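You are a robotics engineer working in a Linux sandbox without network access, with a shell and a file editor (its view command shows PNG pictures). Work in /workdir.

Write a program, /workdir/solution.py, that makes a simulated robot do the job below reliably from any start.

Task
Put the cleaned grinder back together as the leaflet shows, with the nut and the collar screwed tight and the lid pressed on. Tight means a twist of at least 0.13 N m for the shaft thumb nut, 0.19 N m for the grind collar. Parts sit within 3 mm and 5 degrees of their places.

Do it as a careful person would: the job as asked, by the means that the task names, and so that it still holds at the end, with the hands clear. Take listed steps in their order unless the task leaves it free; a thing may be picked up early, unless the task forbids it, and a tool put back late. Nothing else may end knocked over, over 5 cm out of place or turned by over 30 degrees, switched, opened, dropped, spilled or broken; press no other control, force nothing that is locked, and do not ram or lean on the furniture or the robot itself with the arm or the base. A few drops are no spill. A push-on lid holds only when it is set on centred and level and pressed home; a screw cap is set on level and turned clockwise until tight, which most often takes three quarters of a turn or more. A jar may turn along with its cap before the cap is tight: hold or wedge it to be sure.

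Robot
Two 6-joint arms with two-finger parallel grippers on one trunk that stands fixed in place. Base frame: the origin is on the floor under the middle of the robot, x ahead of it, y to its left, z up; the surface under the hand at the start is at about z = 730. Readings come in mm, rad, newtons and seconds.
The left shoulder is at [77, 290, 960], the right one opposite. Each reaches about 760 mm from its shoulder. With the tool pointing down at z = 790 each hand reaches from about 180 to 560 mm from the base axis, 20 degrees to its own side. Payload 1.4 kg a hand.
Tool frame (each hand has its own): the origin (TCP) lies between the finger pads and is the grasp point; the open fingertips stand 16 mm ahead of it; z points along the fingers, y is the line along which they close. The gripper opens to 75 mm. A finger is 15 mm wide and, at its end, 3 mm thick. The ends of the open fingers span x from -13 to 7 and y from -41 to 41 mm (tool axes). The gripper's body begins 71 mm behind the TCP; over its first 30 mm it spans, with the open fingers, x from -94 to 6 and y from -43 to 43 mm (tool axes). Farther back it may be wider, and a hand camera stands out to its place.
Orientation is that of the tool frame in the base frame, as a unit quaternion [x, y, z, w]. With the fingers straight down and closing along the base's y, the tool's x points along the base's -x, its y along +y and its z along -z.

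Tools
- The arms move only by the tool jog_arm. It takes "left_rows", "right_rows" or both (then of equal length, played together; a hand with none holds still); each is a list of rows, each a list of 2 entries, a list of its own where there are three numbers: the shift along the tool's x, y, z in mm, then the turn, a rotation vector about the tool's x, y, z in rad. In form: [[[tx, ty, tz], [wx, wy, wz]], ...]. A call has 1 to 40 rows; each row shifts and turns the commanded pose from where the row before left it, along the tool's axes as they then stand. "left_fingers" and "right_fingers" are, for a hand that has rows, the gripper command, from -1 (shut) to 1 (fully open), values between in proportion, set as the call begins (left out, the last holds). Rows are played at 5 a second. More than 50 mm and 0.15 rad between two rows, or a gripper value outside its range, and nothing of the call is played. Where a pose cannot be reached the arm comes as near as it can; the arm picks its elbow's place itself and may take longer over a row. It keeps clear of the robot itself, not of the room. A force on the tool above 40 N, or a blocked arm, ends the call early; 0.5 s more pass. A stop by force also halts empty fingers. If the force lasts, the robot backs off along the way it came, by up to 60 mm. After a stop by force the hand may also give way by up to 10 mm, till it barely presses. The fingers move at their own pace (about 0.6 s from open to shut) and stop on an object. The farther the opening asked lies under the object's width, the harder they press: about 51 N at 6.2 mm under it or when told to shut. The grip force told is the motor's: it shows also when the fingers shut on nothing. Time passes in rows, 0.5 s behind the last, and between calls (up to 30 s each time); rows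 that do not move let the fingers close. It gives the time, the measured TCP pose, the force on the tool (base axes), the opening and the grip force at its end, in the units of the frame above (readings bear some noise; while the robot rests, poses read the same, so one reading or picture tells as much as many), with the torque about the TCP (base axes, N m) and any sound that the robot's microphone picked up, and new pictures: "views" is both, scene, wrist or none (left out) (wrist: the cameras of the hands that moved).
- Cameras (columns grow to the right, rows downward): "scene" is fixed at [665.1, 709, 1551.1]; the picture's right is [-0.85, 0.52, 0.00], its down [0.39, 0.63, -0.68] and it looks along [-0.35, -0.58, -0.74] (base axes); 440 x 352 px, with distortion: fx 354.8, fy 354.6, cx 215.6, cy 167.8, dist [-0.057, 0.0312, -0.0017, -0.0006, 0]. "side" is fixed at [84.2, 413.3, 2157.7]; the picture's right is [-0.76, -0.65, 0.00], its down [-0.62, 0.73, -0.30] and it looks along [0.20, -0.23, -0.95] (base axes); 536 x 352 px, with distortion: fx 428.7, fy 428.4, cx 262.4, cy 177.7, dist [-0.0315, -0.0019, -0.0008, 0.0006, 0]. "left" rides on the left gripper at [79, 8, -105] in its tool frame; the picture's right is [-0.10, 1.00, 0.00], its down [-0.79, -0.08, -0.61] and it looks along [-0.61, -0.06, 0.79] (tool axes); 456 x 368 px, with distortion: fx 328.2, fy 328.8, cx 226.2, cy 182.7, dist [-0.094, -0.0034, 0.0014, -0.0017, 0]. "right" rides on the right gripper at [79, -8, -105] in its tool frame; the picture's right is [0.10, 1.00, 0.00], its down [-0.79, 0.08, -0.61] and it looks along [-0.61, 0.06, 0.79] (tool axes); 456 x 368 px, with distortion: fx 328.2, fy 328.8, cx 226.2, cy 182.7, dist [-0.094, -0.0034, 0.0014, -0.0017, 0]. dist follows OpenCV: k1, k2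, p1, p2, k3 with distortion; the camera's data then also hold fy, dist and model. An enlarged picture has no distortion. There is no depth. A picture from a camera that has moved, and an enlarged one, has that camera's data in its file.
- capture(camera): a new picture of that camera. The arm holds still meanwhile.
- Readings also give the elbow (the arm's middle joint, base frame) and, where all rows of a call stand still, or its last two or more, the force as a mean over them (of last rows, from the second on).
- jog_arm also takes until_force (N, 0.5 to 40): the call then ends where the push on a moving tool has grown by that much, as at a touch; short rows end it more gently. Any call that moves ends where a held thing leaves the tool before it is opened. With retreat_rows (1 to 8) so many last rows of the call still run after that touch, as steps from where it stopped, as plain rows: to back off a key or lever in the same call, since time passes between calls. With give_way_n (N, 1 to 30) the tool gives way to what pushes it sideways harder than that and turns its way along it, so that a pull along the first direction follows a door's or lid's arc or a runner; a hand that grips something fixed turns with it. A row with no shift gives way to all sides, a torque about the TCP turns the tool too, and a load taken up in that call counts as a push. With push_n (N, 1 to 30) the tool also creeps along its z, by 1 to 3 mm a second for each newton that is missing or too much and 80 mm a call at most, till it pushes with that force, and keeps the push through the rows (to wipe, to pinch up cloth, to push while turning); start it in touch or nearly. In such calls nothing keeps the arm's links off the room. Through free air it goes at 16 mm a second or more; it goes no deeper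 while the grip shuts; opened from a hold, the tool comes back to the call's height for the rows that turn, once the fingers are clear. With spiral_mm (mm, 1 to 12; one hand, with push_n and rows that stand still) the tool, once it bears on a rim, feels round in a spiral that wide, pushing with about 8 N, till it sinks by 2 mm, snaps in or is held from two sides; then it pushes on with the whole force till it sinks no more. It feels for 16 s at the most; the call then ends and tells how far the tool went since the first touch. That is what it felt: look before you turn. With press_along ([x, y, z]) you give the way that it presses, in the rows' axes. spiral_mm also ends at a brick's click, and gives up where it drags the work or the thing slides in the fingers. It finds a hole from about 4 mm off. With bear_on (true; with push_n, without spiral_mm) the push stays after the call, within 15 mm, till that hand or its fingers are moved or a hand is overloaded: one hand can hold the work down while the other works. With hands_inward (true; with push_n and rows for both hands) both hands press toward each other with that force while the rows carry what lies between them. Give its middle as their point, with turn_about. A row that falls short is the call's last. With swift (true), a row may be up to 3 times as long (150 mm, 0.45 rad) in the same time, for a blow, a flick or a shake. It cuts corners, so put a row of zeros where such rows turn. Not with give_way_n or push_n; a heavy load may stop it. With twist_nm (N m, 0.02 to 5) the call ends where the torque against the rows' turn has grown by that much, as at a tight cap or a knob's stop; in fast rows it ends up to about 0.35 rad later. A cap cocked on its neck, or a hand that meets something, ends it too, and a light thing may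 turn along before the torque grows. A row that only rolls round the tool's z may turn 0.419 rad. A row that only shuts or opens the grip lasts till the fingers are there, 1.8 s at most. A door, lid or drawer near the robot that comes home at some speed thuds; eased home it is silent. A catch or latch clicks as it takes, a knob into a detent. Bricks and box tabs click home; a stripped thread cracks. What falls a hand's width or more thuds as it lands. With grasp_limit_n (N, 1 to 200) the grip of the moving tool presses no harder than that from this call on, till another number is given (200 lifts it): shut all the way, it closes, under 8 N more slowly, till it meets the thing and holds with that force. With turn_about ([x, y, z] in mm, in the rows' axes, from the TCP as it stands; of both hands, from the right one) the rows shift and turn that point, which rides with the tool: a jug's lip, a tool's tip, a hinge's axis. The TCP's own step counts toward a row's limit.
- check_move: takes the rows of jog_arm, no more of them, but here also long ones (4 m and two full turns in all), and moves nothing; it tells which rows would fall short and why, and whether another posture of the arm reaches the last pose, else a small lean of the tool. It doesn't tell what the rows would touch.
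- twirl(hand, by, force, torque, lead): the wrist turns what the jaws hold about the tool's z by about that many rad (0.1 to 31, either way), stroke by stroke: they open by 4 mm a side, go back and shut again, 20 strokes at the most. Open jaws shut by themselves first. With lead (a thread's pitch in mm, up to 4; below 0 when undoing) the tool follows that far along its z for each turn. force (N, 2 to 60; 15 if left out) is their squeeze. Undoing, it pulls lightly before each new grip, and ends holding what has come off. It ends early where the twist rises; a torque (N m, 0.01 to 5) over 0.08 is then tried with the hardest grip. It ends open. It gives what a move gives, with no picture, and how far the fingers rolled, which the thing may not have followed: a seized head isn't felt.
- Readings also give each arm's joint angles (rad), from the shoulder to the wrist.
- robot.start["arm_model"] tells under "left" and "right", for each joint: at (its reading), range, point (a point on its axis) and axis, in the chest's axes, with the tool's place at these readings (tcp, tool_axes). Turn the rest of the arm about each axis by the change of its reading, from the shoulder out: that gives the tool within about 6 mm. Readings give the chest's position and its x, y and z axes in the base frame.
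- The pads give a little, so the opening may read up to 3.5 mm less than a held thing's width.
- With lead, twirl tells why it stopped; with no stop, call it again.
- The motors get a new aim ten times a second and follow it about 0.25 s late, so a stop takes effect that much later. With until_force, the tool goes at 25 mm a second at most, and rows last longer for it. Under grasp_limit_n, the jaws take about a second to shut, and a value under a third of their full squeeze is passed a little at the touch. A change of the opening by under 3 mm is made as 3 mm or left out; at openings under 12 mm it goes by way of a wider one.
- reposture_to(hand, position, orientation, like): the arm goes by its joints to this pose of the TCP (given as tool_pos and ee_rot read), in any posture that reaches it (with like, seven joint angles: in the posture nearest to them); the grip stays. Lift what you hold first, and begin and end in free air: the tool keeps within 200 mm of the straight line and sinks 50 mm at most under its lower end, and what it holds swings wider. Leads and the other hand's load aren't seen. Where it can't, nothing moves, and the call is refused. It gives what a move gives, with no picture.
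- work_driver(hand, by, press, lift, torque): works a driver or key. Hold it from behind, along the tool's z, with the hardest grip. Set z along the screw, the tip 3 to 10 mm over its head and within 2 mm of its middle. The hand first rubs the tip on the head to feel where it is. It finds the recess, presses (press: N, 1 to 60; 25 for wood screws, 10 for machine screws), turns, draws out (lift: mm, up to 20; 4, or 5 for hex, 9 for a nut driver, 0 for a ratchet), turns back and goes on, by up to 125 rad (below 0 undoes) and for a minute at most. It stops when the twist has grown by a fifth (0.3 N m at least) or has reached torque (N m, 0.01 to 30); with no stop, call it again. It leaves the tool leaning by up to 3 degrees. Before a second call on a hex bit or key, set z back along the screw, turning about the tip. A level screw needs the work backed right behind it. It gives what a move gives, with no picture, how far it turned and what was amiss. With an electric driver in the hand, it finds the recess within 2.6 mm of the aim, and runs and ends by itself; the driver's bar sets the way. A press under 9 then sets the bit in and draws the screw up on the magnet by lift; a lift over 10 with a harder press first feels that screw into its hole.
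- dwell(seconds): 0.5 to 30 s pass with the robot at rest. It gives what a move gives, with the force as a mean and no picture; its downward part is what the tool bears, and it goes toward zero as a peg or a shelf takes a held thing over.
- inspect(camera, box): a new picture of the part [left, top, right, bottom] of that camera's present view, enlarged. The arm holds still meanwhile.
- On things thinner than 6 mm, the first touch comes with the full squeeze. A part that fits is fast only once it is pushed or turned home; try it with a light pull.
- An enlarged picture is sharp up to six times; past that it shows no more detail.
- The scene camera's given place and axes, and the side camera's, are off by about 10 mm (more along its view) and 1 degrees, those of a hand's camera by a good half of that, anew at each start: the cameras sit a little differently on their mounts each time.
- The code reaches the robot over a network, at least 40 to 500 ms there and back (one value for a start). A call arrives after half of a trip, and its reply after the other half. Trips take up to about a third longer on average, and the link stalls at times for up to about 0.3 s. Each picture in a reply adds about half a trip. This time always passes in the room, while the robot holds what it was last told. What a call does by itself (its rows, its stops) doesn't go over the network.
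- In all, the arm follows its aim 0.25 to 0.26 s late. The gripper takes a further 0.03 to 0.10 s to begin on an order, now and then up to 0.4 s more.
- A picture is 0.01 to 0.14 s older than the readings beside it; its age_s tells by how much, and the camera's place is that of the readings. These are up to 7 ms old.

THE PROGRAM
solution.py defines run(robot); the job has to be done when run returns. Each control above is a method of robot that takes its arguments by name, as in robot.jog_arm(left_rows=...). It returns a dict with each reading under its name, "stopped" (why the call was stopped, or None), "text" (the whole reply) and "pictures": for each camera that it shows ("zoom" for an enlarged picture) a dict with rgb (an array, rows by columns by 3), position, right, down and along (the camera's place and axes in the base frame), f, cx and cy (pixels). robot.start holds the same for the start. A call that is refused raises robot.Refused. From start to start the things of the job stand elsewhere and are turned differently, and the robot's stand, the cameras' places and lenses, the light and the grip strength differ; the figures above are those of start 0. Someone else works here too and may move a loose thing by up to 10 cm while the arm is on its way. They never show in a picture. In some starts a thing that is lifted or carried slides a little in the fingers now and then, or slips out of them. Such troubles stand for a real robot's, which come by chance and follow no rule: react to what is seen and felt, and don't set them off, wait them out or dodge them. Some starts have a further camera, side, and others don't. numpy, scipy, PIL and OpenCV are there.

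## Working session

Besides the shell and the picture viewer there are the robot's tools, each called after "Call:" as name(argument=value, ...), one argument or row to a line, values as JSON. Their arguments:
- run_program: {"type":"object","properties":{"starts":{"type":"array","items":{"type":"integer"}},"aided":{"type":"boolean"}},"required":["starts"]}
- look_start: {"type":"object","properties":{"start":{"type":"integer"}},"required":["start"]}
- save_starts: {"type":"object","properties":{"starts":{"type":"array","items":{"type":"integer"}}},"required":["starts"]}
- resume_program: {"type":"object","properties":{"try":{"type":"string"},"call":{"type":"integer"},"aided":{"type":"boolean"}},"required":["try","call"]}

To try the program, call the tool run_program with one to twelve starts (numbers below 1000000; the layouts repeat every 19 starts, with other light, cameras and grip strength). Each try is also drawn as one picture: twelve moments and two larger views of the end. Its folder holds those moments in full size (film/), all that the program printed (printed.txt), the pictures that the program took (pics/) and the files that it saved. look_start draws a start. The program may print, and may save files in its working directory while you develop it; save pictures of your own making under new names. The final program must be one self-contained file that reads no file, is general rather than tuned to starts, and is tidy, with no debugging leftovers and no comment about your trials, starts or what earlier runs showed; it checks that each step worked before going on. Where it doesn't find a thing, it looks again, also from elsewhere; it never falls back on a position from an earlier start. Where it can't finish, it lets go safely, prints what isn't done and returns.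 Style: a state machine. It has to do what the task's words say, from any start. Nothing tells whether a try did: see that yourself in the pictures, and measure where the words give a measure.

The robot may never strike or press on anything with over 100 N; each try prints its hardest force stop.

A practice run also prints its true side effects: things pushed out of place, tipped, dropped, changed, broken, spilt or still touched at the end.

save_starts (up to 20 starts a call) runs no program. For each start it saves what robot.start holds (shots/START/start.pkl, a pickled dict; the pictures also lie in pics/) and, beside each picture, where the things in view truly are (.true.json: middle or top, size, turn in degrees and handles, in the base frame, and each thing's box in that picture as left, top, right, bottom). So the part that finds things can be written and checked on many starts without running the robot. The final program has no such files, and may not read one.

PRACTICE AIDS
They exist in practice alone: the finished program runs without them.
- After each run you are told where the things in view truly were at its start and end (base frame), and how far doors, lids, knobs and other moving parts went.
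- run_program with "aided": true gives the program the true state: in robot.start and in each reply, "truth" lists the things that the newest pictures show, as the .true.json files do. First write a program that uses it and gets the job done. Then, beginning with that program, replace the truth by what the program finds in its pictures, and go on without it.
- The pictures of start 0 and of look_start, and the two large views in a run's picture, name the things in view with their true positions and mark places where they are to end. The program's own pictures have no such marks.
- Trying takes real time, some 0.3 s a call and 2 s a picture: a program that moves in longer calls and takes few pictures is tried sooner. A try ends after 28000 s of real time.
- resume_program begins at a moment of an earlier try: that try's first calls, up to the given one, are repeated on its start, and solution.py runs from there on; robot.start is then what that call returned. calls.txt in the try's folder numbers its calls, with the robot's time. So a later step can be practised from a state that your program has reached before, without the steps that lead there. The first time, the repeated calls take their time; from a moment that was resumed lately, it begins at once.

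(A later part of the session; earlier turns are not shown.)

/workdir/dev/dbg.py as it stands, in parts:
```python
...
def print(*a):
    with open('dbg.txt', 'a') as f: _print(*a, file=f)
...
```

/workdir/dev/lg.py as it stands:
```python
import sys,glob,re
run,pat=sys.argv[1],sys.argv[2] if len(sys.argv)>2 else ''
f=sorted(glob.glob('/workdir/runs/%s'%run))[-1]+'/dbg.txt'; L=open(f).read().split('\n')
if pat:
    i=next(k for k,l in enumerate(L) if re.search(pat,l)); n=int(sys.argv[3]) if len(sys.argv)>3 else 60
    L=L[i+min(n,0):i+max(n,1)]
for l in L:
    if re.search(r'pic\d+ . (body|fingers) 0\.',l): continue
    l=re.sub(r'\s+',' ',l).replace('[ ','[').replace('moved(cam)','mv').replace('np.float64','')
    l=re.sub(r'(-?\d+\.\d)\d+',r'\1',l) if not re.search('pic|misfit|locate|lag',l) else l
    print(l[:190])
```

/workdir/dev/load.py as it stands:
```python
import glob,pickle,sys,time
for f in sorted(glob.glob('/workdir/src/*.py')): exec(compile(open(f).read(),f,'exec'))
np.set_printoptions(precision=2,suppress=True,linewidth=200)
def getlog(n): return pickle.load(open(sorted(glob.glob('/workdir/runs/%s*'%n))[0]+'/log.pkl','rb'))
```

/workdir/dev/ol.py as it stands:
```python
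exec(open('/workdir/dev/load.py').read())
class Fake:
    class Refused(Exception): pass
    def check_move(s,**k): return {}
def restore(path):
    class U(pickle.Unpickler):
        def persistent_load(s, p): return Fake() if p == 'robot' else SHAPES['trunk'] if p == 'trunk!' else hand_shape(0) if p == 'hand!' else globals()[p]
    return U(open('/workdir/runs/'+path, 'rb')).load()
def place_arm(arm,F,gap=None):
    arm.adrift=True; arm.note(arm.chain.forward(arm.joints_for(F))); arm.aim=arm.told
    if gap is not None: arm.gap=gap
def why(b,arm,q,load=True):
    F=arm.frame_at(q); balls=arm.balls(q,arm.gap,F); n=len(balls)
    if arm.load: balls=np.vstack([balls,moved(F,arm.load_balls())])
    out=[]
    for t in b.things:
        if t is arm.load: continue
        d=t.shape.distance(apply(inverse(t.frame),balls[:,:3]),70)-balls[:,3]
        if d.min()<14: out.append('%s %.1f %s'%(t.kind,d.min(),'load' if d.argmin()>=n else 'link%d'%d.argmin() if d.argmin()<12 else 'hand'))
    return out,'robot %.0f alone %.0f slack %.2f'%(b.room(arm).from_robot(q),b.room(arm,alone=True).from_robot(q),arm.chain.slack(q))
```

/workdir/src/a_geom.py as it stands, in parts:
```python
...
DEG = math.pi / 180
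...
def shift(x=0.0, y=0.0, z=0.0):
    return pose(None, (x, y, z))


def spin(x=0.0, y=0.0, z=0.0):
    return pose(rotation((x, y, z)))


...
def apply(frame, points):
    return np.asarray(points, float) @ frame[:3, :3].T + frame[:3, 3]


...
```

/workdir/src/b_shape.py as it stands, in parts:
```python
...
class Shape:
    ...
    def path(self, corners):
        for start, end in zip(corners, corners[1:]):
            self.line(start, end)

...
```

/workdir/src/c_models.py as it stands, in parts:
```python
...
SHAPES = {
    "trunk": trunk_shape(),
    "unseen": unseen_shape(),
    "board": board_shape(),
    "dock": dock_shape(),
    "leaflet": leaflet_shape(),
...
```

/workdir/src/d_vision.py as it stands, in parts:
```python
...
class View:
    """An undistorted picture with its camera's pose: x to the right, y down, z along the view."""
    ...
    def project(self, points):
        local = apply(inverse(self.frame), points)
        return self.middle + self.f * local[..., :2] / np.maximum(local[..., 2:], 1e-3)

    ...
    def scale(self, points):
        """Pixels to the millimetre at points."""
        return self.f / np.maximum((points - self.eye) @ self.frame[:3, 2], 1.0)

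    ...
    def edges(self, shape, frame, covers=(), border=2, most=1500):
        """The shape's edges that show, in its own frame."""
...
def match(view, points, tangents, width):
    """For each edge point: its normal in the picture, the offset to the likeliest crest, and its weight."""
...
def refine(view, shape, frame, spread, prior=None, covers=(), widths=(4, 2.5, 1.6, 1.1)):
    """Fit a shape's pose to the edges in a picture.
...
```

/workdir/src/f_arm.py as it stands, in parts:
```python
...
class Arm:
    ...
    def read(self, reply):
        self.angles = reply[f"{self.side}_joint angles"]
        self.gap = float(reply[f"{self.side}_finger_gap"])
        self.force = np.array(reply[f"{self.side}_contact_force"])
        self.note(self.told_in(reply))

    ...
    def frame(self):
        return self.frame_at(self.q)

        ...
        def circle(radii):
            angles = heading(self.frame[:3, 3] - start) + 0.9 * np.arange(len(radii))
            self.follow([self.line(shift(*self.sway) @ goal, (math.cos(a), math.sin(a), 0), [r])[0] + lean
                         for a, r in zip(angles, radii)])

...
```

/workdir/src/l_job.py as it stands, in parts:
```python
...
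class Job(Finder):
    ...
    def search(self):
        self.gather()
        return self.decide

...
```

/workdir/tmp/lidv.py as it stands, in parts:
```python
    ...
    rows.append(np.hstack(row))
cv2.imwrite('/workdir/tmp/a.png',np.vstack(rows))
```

```bash
cd /workdir && grep -n "DBG\['log'\].append" dev/dbg.py | cut -c200-700; grep -n "class Squashed" -A28 src/*.py; grep -n "def looks" -A14 src/h_bench.py; cat > tmp/bw.py <<'EOF'
exec(open('/workdir/dev/ol.py').read())
import glob
for run in sorted(glob.glob('/workdir/runs/04[89]_start*')):
    L=pickle.load(open(run+'/log.pkl','rb')) if os.path.exists(run+'/log.pkl') else []
    sc=re.findall(r'pic(\d+) . bellows (\S+)',open(run+'/dbg.txt').read())
    print(run[-12:],' '.join(s.split('/')[0] for n,s in sc))
EOF
sed -i '1a import re,os' tmp/bw.py; python tmp/bw.py
```

```text
 1], along=view.frame[:3, 2]), frame=thing.frame, ok=bool(r), hands=[(a.gap, a.frame) for a in self.arms], things=[(t.kind, t.frame) for t in self.things], truth=DBG['truth']))
ands=[(a.gap, a.frame) for a in bench.arms], things=[(t.kind, t.frame) for t in bench.things], truth=DBG['truth']))
src/b_shape.py:191:class Squashed:
src/b_shape.py-192-    """How a soft shape looks when it is drawn in to a share of itself along the y axis of a frame."""
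src/b_shape.py-193-
src/b_shape.py-194-    def __init__(self, shape, frame, share):
src/b_shape.py-195-        self.shape, self.period, self.low, self.high = shape, shape.period, shape.low, shape.high
src/b_shape.py-196-        self.warp, self.back = (frame @ np.diag([1, factor, 1, 1]) @ inverse(frame) for factor in (share, 1 / share))
src/b_shape.py-197-
src/b_shape.py-198-    def edges_from(self, eye):
src/b_shape.py-199-        points, tangents = self.shape.edges_from(apply(self.back, eye))
src/b_shape.py-200-        return apply(self.warp, points), tangents @ self.warp[:3, :3].T
src/b_shape.py-201-
src/b_shape.py-202-    def hides(self, points, eye):
src/b_shape.py-203-        return self.shape.hides(apply(self.back, points), apply(self.back, eye))
118:    def looks(self, thing):
119-        """The shape that a thing shows: a grip draws the rubber bellows in toward the pads."""
120-        if thing.kind != "bellows" or thing.holder not in self.arms:
121-            return thing.shape
122-        return Squashed(thing.shape, inverse(thing.local) @ shift(*PAD), self.SQUASH)
123-
124-    def fit(self, view, camera, thing, shape=None, covers=None, sketch=None):
125-        """Find a thing near where it is expected and take that in; a sketch of its outline may lead the way.
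126-
127-        Returns the fit; False if it is not found, None if it does not show from there.
128-        A spring's outline is trusted less, as each coil looks like the next, and so is the size of what is squashed.
129-        """
130-        view.frame, coiled = camera.frame, thing.kind == "spring"
131-        covers = self.covers(thing) if covers is None else covers
132-        shape, frame = shape or self.looks(thing), thing.frame
s/048_start0 0.75 0.70 0.74 0.62 0.66 0.65 0.62 0.66 0.60 0.70 0.70 0.61 0.76 0.74 0.56 0.74 0.65 0.66 0.61 0.75 0.62 0.76 0.74 0.79 0.75 0.78 0.53
s/048_start1 FAIL 0.72 0.68 0.71 0.66 0.64 0.68 0.65 0.62 0.65 0.67 0.70 0.79 0.59 0.79 0.74 0.63 0.79 0.61 0.79 0.59 0.82 0.80 0.79 0.61 0.82 0.78 0.77 0.76 0.82
/048_start10 
/048_start12 0.70 0.67 0.75 0.71 0.70 0.70 0.77 0.71 0.64 0.72 0.71 0.70 0.69 0.66 0.84 0.58 0.84 0.83 0.59 0.82 0.80 0.82 0.83 0.83
/048_start15 0.71 0.58 0.71 0.65 0.62 0.58 0.62 0.59 0.63 0.64 0.69 0.69 0.76 FAIL 0.72 0.57 0.67 0.75 0.57 0.77 0.78 0.56 0.76 0.74 0.56 FAIL
/048_start17 0.58 0.53 0.51 0.57 0.49 0.52 0.58 0.55 0.60 0.70 0.73 0.75 0.54 0.65 0.65 0.67 0.66 0.78 0.72 0.69 0.66 0.69 0.62 0.64 0.67 0.66
/048_start18 0.71 0.68 0.73 0.51 0.49 0.71 0.62 0.75 0.64 0.78 0.73 0.69 0.81 0.74 0.74 0.62 0.81 0.61 0.83 0.80 0.80 0.80 0.79 0.80 0.82 0.65
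/048_start21 0.77 0.73 0.67 0.62 0.55 FAIL 0.60 FAIL 0.59 0.53 0.69 0.64 0.80 0.71 0.66 0.75 0.72 0.82 0.60 0.78 0.63 0.84 0.87 0.85 0.84 0.84 0.85 0.63
s/048_start7 0.77 0.72 0.77 0.68 0.62 0.73 0.69 0.83 0.61 0.82 0.73 0.65 0.83 0.66 0.78 0.59 0.82 0.65 0.84 0.83 0.66 0.82 0.80 0.82 0.69 0.69
s/048_start8 0.75 0.68 0.68 0.77 0.68 0.64 0.77 0.69 0.68 0.75 0.69 0.65 0.75 0.69 0.71 0.75 0.68 0.64 0.77 0.70 0.68 0.74 0.68 0.60 0.77 0.69 0.69 0.76 0.69 0.63 0.75 0.68 0.63 0.75 0.69 0.63 0.76 0.68 0.61 0.76 0.68 0.62 0.75 0.68 0.60 0.75 0.68 0.63 0.75 0.69 0.56 0.76 0.68 0.62 0.75 0.68 0.62
/049_start10 0.73 0.59 0.63 0.73 0.66 0.65 0.69 0.61 0.71 0.73 0.64 0.75 0.75 0.70 0.65 0.71 0.67 0.72 0.76 0.75 0.75 0.72 0.78 0.70 0.73 0.74 0.73
/049_start22 0.67 0.64 0.71 0.64 0.53 0.49 0.62 0.58 0.64 0.67 0.76 0.72 0.71 0.79 0.71 0.75 0.63 0.77 0.86 0.87 0.90 0.88 0.89 0.71
/049_start23 0.67 0.72 0.55 0.62 0.69 0.67 0.56 0.73 0.66 0.63 0.73 0.72 0.59 0.61 0.61 0.63 0.57 0.63 0.64 0.83 0.61 0.68 0.71 0.58 0.63 0.61 0.62 0.64 0.64
/049_start25 
/049_start28 FAIL FAIL FAIL FAIL FAIL FAIL FAIL FAIL FAIL
/049_start30 0.76 0.74 0.76 0.68 0.66 0.72 0.72 0.69 0.60 0.84 0.80 0.61 0.70 0.55 0.75 0.61 0.79 0.82 0.60 0.82 0.82 0.72 0.54
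/049_start33 0.75 0.69 0.66 0.61 0.61 0.53 0.59 0.53 0.66 0.59 0.75 0.82 0.68 0.69 FAIL 0.63 0.90 0.56 0.90 0.89 FAIL 0.87 0.81 0.69
/049_start35 0.72 0.70 0.76 0.67 0.66 0.69 0.66 0.67 0.72 0.70 0.62 0.74 0.71 0.53 0.72 0.60 0.68 0.61 0.73 0.71 0.81 0.81 0.72 0.72 0.52
/049_start43 0.71 0.57 0.59 FAIL 0.64 FAIL 0.63 0.51 0.64 0.48 0.69 0.70 0.60 0.65 0.70 0.58 0.55 0.61 0.64 0.63 0.75 0.73 0.72 0.69 0.68 0.70 0.57 FAIL
s/049_start8 0.55 0.65 0.61 0.59 0.67 0.58 0.63 0.67 0.71 0.64 0.66 0.62 0.68 0.54 0.65 0.63 0.75 0.62 0.59 0.56 0.59 0.58 0.56 0.58 0.57
```

```bash
cd /workdir && cat > tmp/bw2.py <<'EOF'
exec(open('/workdir/dev/ol.py').read())
L=pickle.load(open('/workdir/runs/049_start28/log.pkl','rb'))
S=SHAPES['bellows']; ims=[]
for e in L:
    if e['kind']!='bellows': continue
    p=dict(e['pic']); p['rgb']=cv2.imdecode(p['jpg'],1); v=View(p)
    F=shift(618,-252,757)@spin(y=23*DEG)@shift(z=-19)
    best=None
    for s in search(v,S,[F],12,(),5)+[F]:
        f=refine(v,S,s,[5,5,5,.15,.15,1],F)
        if not best or f.score>best.score: best=f
    print(e['n'],'%.2f'%best.score,best.count,apply(best.frame,(0,0,19)),best.frame[:3,2],'scale %.1f'%v.scale(F[:3,3]), 'gray',np.percentile(v.rgb,[5,25,50,75]))
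    im=np.clip(v.rgb[...,::-1].astype(float)*2.5,0,255).astype(np.uint8).copy()
    pts,tg=v.edges(S,best.frame); w=match(v,apply(best.frame,pts),tg@best.frame[:3,:3].T,1.1)[2]
    for u,k in zip(v.project(apply(best.frame,pts)),w): cv2.circle(im,tuple(np.round(u).astype(int)),1,(0,int(255*k),int(255*(1-k))),-1)
    ims.append(im[::-1,::-1])
cv2.imwrite('/workdir/tmp/a.png',np.vstack([np.hstack(ims[:3]),np.hstack(ims[3:6])]))
EOF
python tmp/bw2.py
```

```text
167 0.58 528 [ 618.21 -255.5   761.11] [ 0.39 -0.    0.92] scale 4.6 gray [ 7. 19. 36. 77.]
168 0.47 458 [ 614.2  -253.    756.62] [ 0.4  -0.02  0.92] scale 5.0 gray [ 6. 16. 31. 78.]
169 0.57 492 [ 617.3  -254.12  761.36] [ 0.39 -0.    0.92] scale 5.4 gray [ 4. 15. 26. 58.]
170 0.63 446 [ 615.28 -252.57  760.47] [0.39 0.   0.92] scale 5.5 gray [ 7. 19. 28. 66.]
171 0.47 530 [ 617.05 -254.35  755.94] [ 0.38 -0.01  0.93] scale 4.7 gray [ 4. 12. 27. 71.]
172 0.80 415 [ 624.91 -255.33  764.75] [0.39 0.   0.92] scale 3.8 gray [ 7. 29. 74. 92.]
173 0.46 504 [ 615.55 -253.19  757.01] [ 0.38 -0.01  0.92] scale 5.2 gray [ 7. 17. 28. 71.]
174 0.43 532 [ 619.42 -251.18  757.95] [ 0.37 -0.02  0.93] scale 4.9 gray [ 5. 12. 23. 61.]
175 0.67 392 [ 616.46 -249.66  760.25] [0.39 0.   0.92] scale 5.5 gray [ 6. 18. 49. 81.]
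```

View /workdir/tmp/a.png

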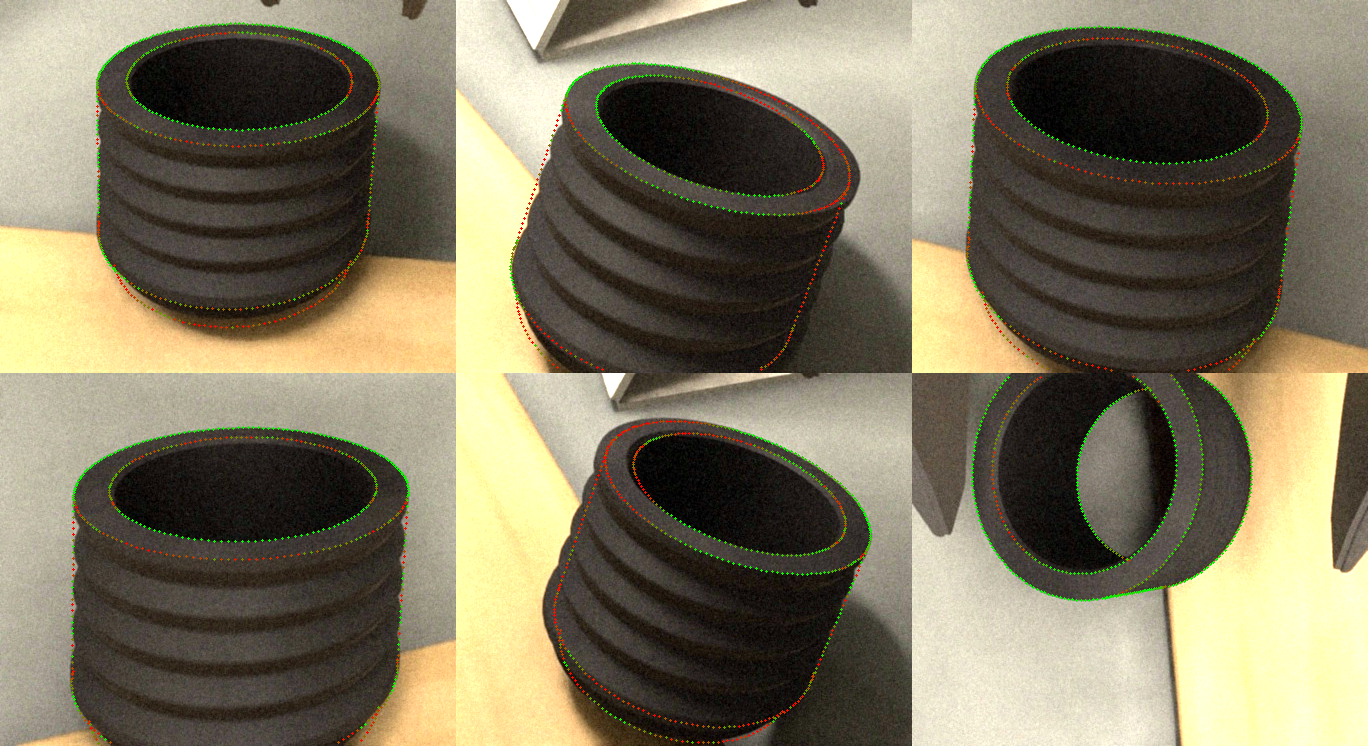

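```bash
cd /workdir && python dev/lg.py 049_start25 'SETBACK 1 ' -22 | cut -c1-170;  python dev/lg.py 049_start25 'SETBACK 1 ' 260 | grep -v "File \|~~\|\^^\|raise \|self\.\|^$\|grip (np" | cut -c1-150
```

```text
 pic109 l spring 0.71/70 mv [-0.7 -0. -0.1] err [-1.3 0.9 0.7] tilt 3.6/4
 pic110 r spring 0.74/71 mv [-0. -0. 0.] err [-2.3 0.2 0.7] tilt 3.5/4
 glide miss [0.6 -2.2 0.7 ] bias [0.1 -0.4 -1.0]
 glide miss [0.0 -0.1 1.2 ] bias [0.1 -0.5 -0.5]
 pic111 l spring 0.73/63 mv [-0.3 -0. -0.1] err [-1.4 0.9 -0.2] tilt 3.2/4
 pic112 r spring 0.52/79 mv [0. -0. -0.] err [-38.4 49.3 10.9] tilt 3.3/4
 offset [0.6 -0.9 10.9] tilt 0.6
 [739 jog_arm] stopped in row 1 (right hand): the held thing left the tool; the commanded pose is now the measured one STOP:stopped in row 1 (right hand): the held thing 
! spring: the right arm was stopped: stopped in row 1 (right hand): the held thing left the tool; th [c739 t955 r1332]
 File "solution.py", line 3017, in g
 t = time.process_time(); r = f(self, *a, **k); x = show(self, r, time.process_time() - t, *a, **k)
 ~^^^^^^^^^^^^^^^
 File "solution.py", line 1199, in advance
 self.follow(path[1:] - path[0] + self.chain.solve(self.aim), **options)
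 ~~~~~~~~~~~^^^^^^^^^^^^^^^^^^^^^^^^^^^^^^^^^^^^^^^^^^^^^^^^^^^^^^^^^^^^
 File "solution.py", line 1135, in follow
 raise Setback(f"the {self.side} arm was stopped: {reply['stopped'] or 'out of reach'}")

SETBACK 1 call 739
SETBACK 1 call 739
Setback: the right arm was stopped: stopped in row 1 (right hand): the held thing left the tool; the commanded pose is now the measured one.
== recover spring [c739 t955 r1332]
 offset [0.5 0.5 11.1] tilt 0.6
 grip (13,) -> 12.7 read-aim [0.2 -0.6 0.1]
== check spring [c743 t961 r1334]
 pic113 l spring FAIL mv [0. 0. 0.] err [-37.9 49.5 -0.2] tilt 3.7/4
 pic114 l spring FAIL mv [0. 0. 0.] err [-37.8 49.6 -0.2] tilt 3.7/4
 pic115 r spring FAIL mv [0. 0. 0.] err [-37.7 49.6 -0.2] tilt 3.8/4
 confirm False
! spring: the spring is not where it was [c749 t968 r1340]
SETBACK 2 call 749
Setback: the spring is not where it was.
== recover spring [c749 t968 r1340]
== search spring [c751 t971 r1341]
 locate spring 0.00 shown 0.0 at None 0.0s
 peer [500. -85. 748.] right [c757 t976 r1346]
 locate spring 0.51 shown 2.7 at [440. -75. 747.] 0.8s
== fetch spring [c757 t976 r1347]
 plan_grasp 0.3s None
 stages {(0.0, 0.0, 1.0): 0.0, (1.0, 0.0, 0.0): 15.0, (-1.0, 0.0, 0.0): 45.0} 0.2s
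 objection left row 1, 2, 3 (row 1: the arm would meet the robot's body; short by 8.0 mm and 0.0 rad; no clear posture reaches the las
 objection left row 1, 2, 3 (row 1: the arm would meet the robot's body; short by 8.0 mm and 0.0 rad; no clear posture reaches the las
 objection right row 2, 3 (row 2: the arm would meet the robot's body; short by 27.0 mm and 0.0 rad; another posture of the arm reaches t
 objection right row 2, 3 (row 2: the arm would meet the robot's body; short by 27.0 mm and 0.0 rad; another posture of the arm reaches t
 objection left row 1, 2, 3 (row 1: the arm would meet the robot's body; short by 12.0 mm and 0.0 rad; no clear posture reaches the la
 objection left row 1, 2, 3 (row 1: the arm would meet the robot's body; short by 12.0 mm and 0.0 rad; no clear posture reaches the la
 objection right row 1, 2, 3 (row 1: the arm would meet the robot's body; short by 11.0 mm and 0.0 rad; no clear posture reaches the la
 objection right row 1, 2, 3 (row 1: the arm would meet the robot's body; short by 11.0 mm and 0.0 rad; no clear posture reaches the la
 objection left row 1, 2, 3 (row 1: the arm would meet the robot's body; short by 16.0 mm and 0.0 rad; another posture of the arm reach
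 objection left row 1, 2, 3 (row 1: the arm would meet the robot's body; short by 16.0 mm and 0.0 rad; another posture of the arm reach
 objection right row 1, 2, 3 (row 1: the arm would meet the robot's body; short by 15.0 mm and 0.0 rad; another posture of the arm reac
 objection right row 1, 2, 3 (row 1: the arm would meet the robot's body; short by 15.0 mm and 0.0 rad; another posture of the arm reac
 objection left row 1, 2, 3 (row 1: the arm would meet the robot's body; short by 18.0 mm and 0.0 rad; another posture of the arm reac
 objection left row 1, 2, 3 (row 1: the arm would meet the robot's body; short by 18.0 mm and 0.0 rad; another posture of the arm reac
 objection right row 1, 2, 3 (row 1: the arm would meet the robot's body; short by 19.0 mm and 0.0 rad; another posture of the arm reach
 objection right row 1, 2, 3 (row 1: the arm would meet the robot's body; short by 19.0 mm and 0.0 rad; another posture of the arm reach
 plan_grasp 22.7s ('left', 14.2, 9.0, 23.0, 'pitch 48/50', 'pad [3.5 0. 8.9]')
 pic116 l spring FAIL mv [0. 0. 0.] err [45.4 36.5 -0. ] tilt 97.7/90
! spring: the spring is not where it was [c787 t1012 r1386]
SETBACK 3 call 787
Setback: the spring is not where it was.
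== recover spring [c787 t1012 r1386]
== search spring [c789 t1015 r1387]
 locate spring 0.00 shown 0.0 at None 0.0s
 peer [445. -65. 748.] right [c795 t1023 r1395]
 locate spring 0.50 shown 2.7 at [400. -100. 747.] 1.1s
== fetch spring [c795 t1023 r1396]
 plan_grasp 0.5s None
 stages {(0.0, 0.0, 1.0): 0.0, (1.0, 0.0, 0.0): 15.0, (-1.0, 0.0, 0.0): 45.0} 0.2s
 plan_grasp 0.6s None
== draw_out spring [c795 t1023 r1399]
 plan_grasp 0.5s ('right', 2.8, 9.0, 23.0, 'pitch 0/94', 'pad [3.6 0.1 6.2 ]')
 pic117 r spring 0.53/103 mv [1.7 -0.1 -1.6] err [-1.7 0.7 -1.6] tilt 94.8/90
 plan_grasp 0.2s ('right', 2.6, 9.0, 23.0, 'pitch 16/79', 'pad [3.6 0.1 6.2 ]')
 pic118 r spring 0.55/99 mv [-0.1 0.3 0.1] err [-1.7 0.7 -1.5] tilt 95.1/90
 plan_grasp 0.2s ('right', 2.7, 8.5, 22.5, 'pitch 31/64', 'pad [3.7 0.0 3.8]')
 pic119 r spring 0.61/99 mv [0.3 -0. 0.1] err [-1.7 0.8 -1.6] tilt 95.4/90
 grip ((22.5),) -> 23.0 read-aim [1.5 0.3 2.5]
 grip ((22.5),) -> 23.0 read-aim [1.3 0.6 2.7]
 settle miss [-0.1 -1.0 -1.4] bias [-0.7 -0.0 -1.2]
 pic120 r spring 0.65/97 mv [0.3 1. -0.5] err [-1.9 0.6 -1. ] tilt 95.3/90
 grip ((13.5),) -> 14.0 read-aim [0.5 -0.3 1.6]
 settle miss [0.5 0.2 -0.4] bias [-0.7 -0.0 -1.2]
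 grip (0, 20) -> 8.5 read-aim [1.0 0.4 1.9]
 plan_tug [2.5 48.1 -0. ] 0.0s
 grip ((23.0),) -> 23.5 read-aim [0.2 -0.6 0.1]
== fetch spring [c815 t1053 r1419]
 plan_grasp 0.6s None
 stages {(0.0, 0.0, 1.0): 0.0, (1.0, 0.0, 0.0): 15.0, (-1.0, 0.0, 0.0): 45.0} 0.2s
 objection left row 1, 2, 3 (row 1: the arm would meet the robot's body; short by 26.0 mm and 0.0 rad; no clear posture reaches the la
 objection left row 1, 2, 3 (row 1: the arm would meet the robot's body; short by 26.0 mm and 0.0 rad; no clear posture reaches the la
 objection right row 2, 3 (row 2: the arm would meet the robot's body; short by 22.0 mm and 0.0 rad; no clear posture reaches the last 
 objection right row 2, 3 (row 2: the arm would meet the robot's body; short by 22.0 mm and 0.0 rad; no clear posture reaches the last 
 objection left row 1, 2, 3 (row 1: the arm would meet the robot's body; short by 55.0 mm and 0.0 rad; no clear posture reaches the la
 objection left row 1, 2, 3 (row 1: the arm would meet the robot's body; short by 55.0 mm and 0.0 rad; no clear posture reaches the la
 objection right row 1, 2, 3 (row 1: the arm would meet the robot's body; short by 5.0 mm and 0.0 rad; no clear posture reaches the last
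 objection right row 1, 2, 3 (row 1: the arm would meet the robot's body; short by 5.0 mm and 0.0 rad; no clear posture reaches the last
 objection left row 1, 2, 3 (row 1: the arm would meet the robot's body; short by 76.0 mm and 0.1 rad; another posture of the arm reac
 objection left row 1, 2, 3 (row 1: the arm would meet the robot's body; short by 76.0 mm and 0.1 rad; another posture of the arm reac
 objection right row 1, 2, 3 (row 1: the arm would meet the robot's body; short by 7.0 mm and 0.1 rad; another posture of the arm reach
 objection right row 1, 2, 3 (row 1: the arm would meet the robot's body; short by 7.0 mm and 0.1 rad; another posture of the arm reach
 objection left row 1, 2, 3 (row 1: the arm would meet the robot's body; short by 89.0 mm and 0.1 rad; another posture of the arm reach
 objection left row 1, 2, 3 (row 1: the arm would meet the robot's body; short by 89.0 mm and 0.1 rad; another posture of the arm reach
 objection right row 1, 2, 3 (row 1: the arm would meet the robot's body; short by 9.0 mm and 0.1 rad; another posture of the arm reach
 objection right row 1, 2, 3 (row 1: the arm would meet the robot's body; short by 9.0 mm and 0.1 rad; another posture of the arm reach
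 plan_grasp 33.7s ('right', 24.7, 9.0, 23.0, 'pitch 6/90', 'pad [0. 0. 10.5]')
 pic121 r spring 0.52/99 mv [1.7 -1.1 -0.6] err [-2.4 -2.4 2.9] tilt 102.7/90
 plan_grasp 0.2s ('right', 25.2, 9.0, 23.0, 'pitch 13/90', 'pad [0. 0. 10.5]')
 pic122 r spring 0.52/98 mv [0. 0. 0.3] err [-2.4 -2.3 2.7] tilt 102.5/90
 plan_grasp 0.1s ('right', 25.3, 9.0, 23.0, 'pitch 13/90', 'pad [0. 0. 10.5]')
 settle miss [0.8 -0.1 -0.7] bias [0. 0. 0.]
 pic123 r spring 0.56/98 mv [-0.1 -0.5 0.6] err [-2.4 -2.1 2.1] tilt 103.0/90
 settle miss [0.2 -0.3 -0.7] bias [0.1 -0.7 -1.5]
 grip (0, 20) -> 8.6 read-aim [0.0 1.0 1.9]
== lay_aside spring [c851 t1106 r1501]
 stages {(0.0, 0.0, 1.0): 0.0, (1.0, 0.0, 0.0): 15.0, (-1.0, 0.0, 0.0): 45.0} 0.2s
 objection left row 1, 2, 3 (row 1: the arm would meet the robot's body; short by 26.0 mm and 0.0 rad; no clear posture reaches the la
 objection left row 1, 2, 3 (row 1: the arm would meet the robot's body; short by 26.0 mm and 0.0 rad; no clear posture reaches the la
 objection right row 2, 3 (row 2: the arm would meet the robot's body; short by 22.0 mm and 0.0 rad; no clear posture reaches the last 
 objection right row 2, 3 (row 2: the arm would meet the robot's body; short by 22.0 mm and 0.0 rad; no clear posture reaches the last 
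 objection left row 1, 2, 3 (row 1: the arm would meet the robot's body; short by 55.0 mm and 0.0 rad; no clear posture reaches the la
 objection left row 1, 2, 3 (row 1: the arm would meet the robot's body; short by 55.0 mm and 0.0 rad; no clear posture reaches the la
 objection right row 1, 2, 3 (row 1: the arm would meet the robot's body; short by 5.0 mm and 0.0 rad; no clear posture reaches the last
 objection right row 1, 2, 3 (row 1: the arm would meet the robot's body; short by 5.0 mm and 0.0 rad; no clear posture reaches the last
 objection left row 1, 2, 3 (row 1: the arm would meet the robot's body; short by 76.0 mm and 0.1 rad; another posture of the arm reac
 objection left row 1, 2, 3 (row 1: the arm would meet the robot's body; short by 76.0 mm and 0.1 rad; another posture of the arm reac
 objection right row 1, 2, 3 (row 1: the arm would meet the robot's body; short by 7.0 mm and 0.1 rad; another posture of the arm reach
 objection right row 1, 2, 3 (row 1: the arm would meet the robot's body; short by 7.0 mm and 0.1 rad; another posture of the arm reach
 objection left row 1, 2, 3 (row 1: the arm would meet the robot's body; short by 89.0 mm and 0.1 rad; another posture of the arm reach
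 objection left row 1, 2, 3 (row 1: the arm would meet the robot's body; short by 89.0 mm and 0.1 rad; another posture of the arm reach
 objection right row 1, 2, 3 (row 1: the arm would meet the robot's body; short by 9.0 mm and 0.1 rad; another posture of the arm reach
 objection right row 1, 2, 3 (row 1: the arm would meet the robot's body; short by 9.0 mm and 0.1 rad; another posture of the arm reach
 pic124 r spring 0.66/47 mv [-0.6 1.3 0.5] err [-3.3 -0.5 3.4] tilt 84.1/103
 pic125 r spring 0.80/48 mv [0.1 -0.2 0.9] err [-1.8 -1.2 2.3] tilt 47.7/136
 glide miss [1.9 1.7 -0.4] bias [0. 0. 0.]
 advance miss [0.3 0.6 -4.0]
 grip (14.6,) -> 14.6 read-aim [0.0 -0.2 0.1]
 set_down at [284.6 -80. 747. ] up [0. 0. 1.] 25.5s
== fetch spring [c882 t1148 r1572]
 plan_grasp 0.8s ('right', 3.2, 9.0, 23.0, 'pitch 40/40', 'pad [1.9 1.1 15.4]')
 pic126 r spring FAIL mv [0. 0. 0.] err [2.7 1. 2. ] tilt 0.0/90
! spring: the spring is not where it was [c888 t1154 r1577]
SETBACK 4 call 888
Setback: the spring is not where it was.
== recover spring [c888 t1154 r1577]
== search spring [c890 t1157 r1578]
 locate spring 0.00 shown 0.0 at None 0.0s
 peer [285. -80. 748.] right [c896 t1160 r1582]
 locate spring 0.51 shown 2.3 at [285. -80. 747.] 3.8s
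== fetch spring [c896 t1160 r1590]
 plan_grasp 0.4s None
 stages {(0.0, 0.0, 1.0): 0.0, (1.0, 0.0, 0.0): 15.0, (-1.0, 0.0, 0.0): 45.0} 0.2s
 plan_grasp 0.4s None
== draw_out spring [c896 t1160 r1592]
 objection right row 3 (row 3: the arm would meet the robot's body; short by 16.0 mm and 0.0 rad; no clear posture reaches the last pose 
 objection right row 3 (row 3: the arm would meet the robot's body; short by 16.0 mm and 0.0 rad; no clear posture reaches the last pose 
 objection right row 3 (row 3: the arm would meet the robot's body; short by 13.0 mm and 0.0 rad; no clear posture reaches the last pose 
 objection right row 3 (row 3: the arm would meet the robot's body; short by 14.0 mm and 0.0 rad; no clear posture reaches the last pose 
 objection left row 1, 2, 3 (row 1: the arm would meet the other arm; short by 30.0 mm and 0.0 rad; no clear posture reaches the last p
 objection right row 3 (row 3: the arm would meet the robot's body; short by 13.0 mm and 0.0 rad; no clear posture reaches the last pose 
 plan_grasp 0.9s ('left', 2.7, 15.5, 29.5, 'pitch 30/108', 'pad [3.7 0.0 7.5]')
 pic127 l spring 0.60/101 mv [-0.1 0.1 -0. ] err [-2.4 0.3 -0.8] tilt 89.5/90
 plan_grasp 0.4s ('left', 2.7, 9.5, 23.5, 'pitch 2/91', 'pad [1.8 0.1 7.7]')
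 pic128 l spring 0.59/98 mv [-0.4 0.2 0.1] err [-2.4 0.3 -0.9] tilt 89.6/90
 plan_grasp 0.5s ('left', 2.8, 9.5, 23.5, 'pitch 2/91', 'pad [1.8 0.1 7.7]')
 grip ((23.5),) -> 23.1 read-aim [-0.4 2.1 3.3]
 grip ((23.5),) -> 23.1 read-aim [-0.5 3.4 2.6]
 settle miss [0.0 -2.5 -0.9] bias [0.1 -1.0 -1.6]
 pic129 l spring 0.61/98 mv [0. -0.2 0. ] err [-2.4 0.3 -0.9] tilt 90.2/90
 grip ((14.5),) -> 14.2 read-aim [0.7 1.8 3.5]
 grip ((14.5),) -> 14.2 read-aim [0.9 2.5 3.2]
 settle miss [-0.8 -1.1 -0.6] bias [-0.3 -1.4 -2.6]
 grip (0, 20) -> 8.6 read-aim [0.4 2.1 3.0]
 plan_tug [30.5 40.9 -0. ] 0.0s
 grip ((29.5),) -> 29.6 read-aim [-0.9 2.2 -0.0]
== fetch spring [c925 t1201 r1620]
 plan_grasp 0.5s None
 stages {(0.0, 0.0, 1.0): 0.0, (1.0, 0.0, 0.0): 15.0, (-1.0, 0.0, 0.0): 45.0} 0.1s
 objection left row 1, 2, 3 (row 1: the arm would meet the robot's body; short by 16.0 mm and 0.3 rad; another posture of the arm reac
 objection left row 1, 2, 3 (row 1: the arm would meet the robot's body; short by 16.0 mm and 0.3 rad; another posture of the arm reac
 objection left row 1, 2, 3 (row 1: the arm would meet the robot's body; short by 4.0 mm and 0.1 rad; no clear posture reaches the last
 objection left row 1, 2, 3 (row 1: the arm would meet the robot's body; short by 4.0 mm and 0.1 rad; no clear posture reaches the last
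 objection right row 1, 2, 3 (row 1: the arm would meet the other arm; short by 148.0 mm and 0.1 rad; no clear posture reaches the last
 objection right row 1, 2, 3 (row 1: the arm would meet the other arm; short by 132.0 mm and 0.2 rad; no clear posture reaches the last
 objection left row 1, 2, 3 (row 1: the arm would meet the robot's body; short by 68.0 mm and 0.3 rad; another posture of the arm reac
 objection left row 1, 2, 3 (row 1: the arm would meet the robot's body; short by 68.0 mm and 0.3 rad; another posture of the arm reac
 objection right row 1, 2, 3 (row 1: the arm would meet the other arm; short by 317.0 mm and 0.6 rad; another posture of the arm reache
 objection left row 2, 3 (row 2: the arm would meet the robot's body; short by 4.0 mm and 0.0 rad; another posture of the arm reaches th
 objection left row 2, 3 (row 2: the arm would meet the robot's body; short by 4.0 mm and 0.0 rad; another posture of the arm reaches th
 objection left row 1, 2, 3 (row 1: the arm would meet the robot's body; short by 91.0 mm and 0.2 rad; another posture of the arm reac
 objection left row 1, 2, 3 (row 1: the arm would meet the robot's body; short by 91.0 mm and 0.2 rad; another posture of the arm reac
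 plan_grasp 32.4s ('left', 25.7, 9.0, 23.0, 'pitch 2/90', 'pad [0. 0. 10.5]')
 pic130 l spring 0.55/99 mv [4.5 0.2 0.6] err [-1.8 -2.6 -0.2] tilt 93.7/90
 plan_grasp 0.3s None
! spring: the spring cannot be taken as planned [c945 t1244 r1692]
SETBACK 5 call 945
Setback: the spring cannot be taken as planned.
== recover spring [c945 t1244 r1692]
== fetch spring [c947 t1247 r1693]
 plan_grasp 0.4s None
 stages {(0.0, 0.0, 1.0): 0.0, (1.0, 0.0, 0.0): 15.0, (-1.0, 0.0, 0.0): 45.0} 0.2s
 plan_grasp 0.4s None
== draw_out spring [c947 t1247 r1695]
 objection right row 1, 2, 3 (row 1: the arm would meet the other arm; short by 160.0 mm and 0.2 rad; no clear posture reaches the last
 objection right row 1, 2, 3 (row 1: the arm would meet the other arm; short by 160.0 mm and 0.2 rad; no clear posture reaches the last
 objection right row 1, 2, 3 (row 1: the arm would meet the other arm; short by 160.0 mm and 0.2 rad; no clear posture reaches the last
 plan_grasp 0.2s ('right', 2.4, 9.0, 23.0, 'pitch 30/124', 'pad [3.4 0.0 9.3]')
 pic131 r spring 0.68/99 mv [1.5 -0.3 -0.2] err [-2.3 -1.8 -0.5] tilt 94.9/90
 objection right row 2, 3 (row 2: the arm would meet the robot's body; short by 24.0 mm and 0.0 rad; no clear posture reaches the last po
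 objection right row 2, 3 (row 2: the arm would meet the robot's body; short by 24.0 mm and 0.0 rad; no clear posture reaches the last po
 objection right row 2, 3 (row 2: the arm would meet the robot's body; short by 23.0 mm and 0.0 rad; no clear posture reaches the last po
 objection right row 2, 3 (row 2: the arm would meet the robot's body; short by 23.0 mm and 0.0 rad; no clear posture reaches the last po
 objection right row 2, 3 (row 2: the arm would meet the robot's body; short by 22.0 mm and 0.0 rad; no clear posture reaches the last po
 objection right row 2, 3 (row 2: the arm would meet the robot's body; short by 22.0 mm and 0.0 rad; no clear posture reaches the last po
 objection right row 2, 3 (row 2: the arm would meet the robot's body; short by 22.0 mm and 0.0 rad; no clear posture reaches the last po
 objection right row 2, 3 (row 2: the arm would meet the robot's body; short by 22.0 mm and 0.0 rad; no clear posture reaches the last po
 plan_grasp 0.2s ('right', 2.5, 9.5, 23.5, 'pitch 14/109', 'pad [2.4 -0.0 7.2]')
 pic132 r spring 0.62/98 mv [0. 0.7 0.2] err [-2. -1.8 -0.3] tilt 94.6/90
 objection right row 2, 3 (row 2: the arm would meet the robot's body; short by 23.0 mm and 0.0 rad; no clear posture reaches the last po
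 objection right row 2, 3 (row 2: the arm would meet the robot's body; short by 23.0 mm and 0.0 rad; no clear posture reaches the last po
 objection right row 2, 3 (row 2: the arm would meet the robot's body; short by 23.0 mm and 0.0 rad; no clear posture reaches the last po
 objection right row 2, 3 (row 2: the arm would meet the robot's body; short by 22.0 mm and 0.0 rad; no clear posture reaches the last po
 objection right row 2, 3 (row 2: the arm would meet the robot's body; short by 22.0 mm and 0.0 rad; no clear posture reaches the last po
 objection right row 2, 3 (row 2: the arm would meet the robot's body; short by 22.0 mm and 0.0 rad; no clear posture reaches the last po
 objection right row 2, 3 (row 2: the arm would meet the robot's body; short by 22.0 mm and 0.0 rad; no clear posture reaches the last po
 objection right row 2, 3 (row 2: the arm would meet the robot's body; short by 22.0 mm and 0.0 rad; no clear posture reaches the last po
 plan_grasp 0.3s ('right', 2.6, 9.5, 23.5, 'pitch 14/109', 'pad [2.4 -0.0 7.2]')
 grip ((23.5),) -> 23.0 read-aim [2.4 -0.7 2.2]
 grip ((23.5),) -> 23.0 read-aim [2.5 -1.1 1.9]
 settle miss [-1.0 0.6 -0.8 ] bias [-1.4 0.5 -1.1]
 pic133 r spring 0.61/98 mv [0.6 -0.4 0. ] err [-2.2 -1.6 -0.5] tilt 94.8/90
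 grip ((14.5),) -> 14.0 read-aim [1.7 -0.6 3.3]
 grip ((14.5),) -> 14.0 read-aim [1.2 -1.2 2.0]
 settle miss [0.3 0.7 0.1] bias [-1.5 0.5 -2.2 ]
 grip (0, 20) -> 8.7 read-aim [1.6 -1.4 2.0]
 plan_tug [52.7 1.1 -0. ] 0.0s
 grip ((23.0),) -> 22.8 read-aim [1.3 -0.8 0.4]
== fetch spring [c989 t1286 r1722]
 plan_grasp 0.4s None
 stages {(0.0, 0.0, 1.0): 0.0, (1.0, 0.0, 0.0): 15.0, (-1.0, 0.0, 0.0): 45.0} 0.2s
 objection left row 1, 2, 3 (row 1: the arm would meet the other arm; short by 81.0 mm and 0.1 rad; another posture of the arm reaches
 objection left row 1, 2, 3 (row 1: the arm would meet the other arm; short by 113.0 mm and 0.2 rad; no clear posture reaches the last
 objection left row 1, 2, 3 (row 1: the arm would meet the other arm; short by 109.0 mm and 0.1 rad; no clear posture reaches the last
 plan_grasp 24.2s ('right', 53.3, 9.0, 23.0, 'pitch 5/90', 'pad [0. 0. 16.5]')
 pic134 r spring 0.51/98 mv [-0.8 -1.8 -0.7] err [-3.3 -2.3 3.1] tilt 94.5/90
 plan_grasp 0.0s ('right', 53.3, 9.0, 23.0, 'pitch 5/90', 'pad [0. 0. 16.5]')
```

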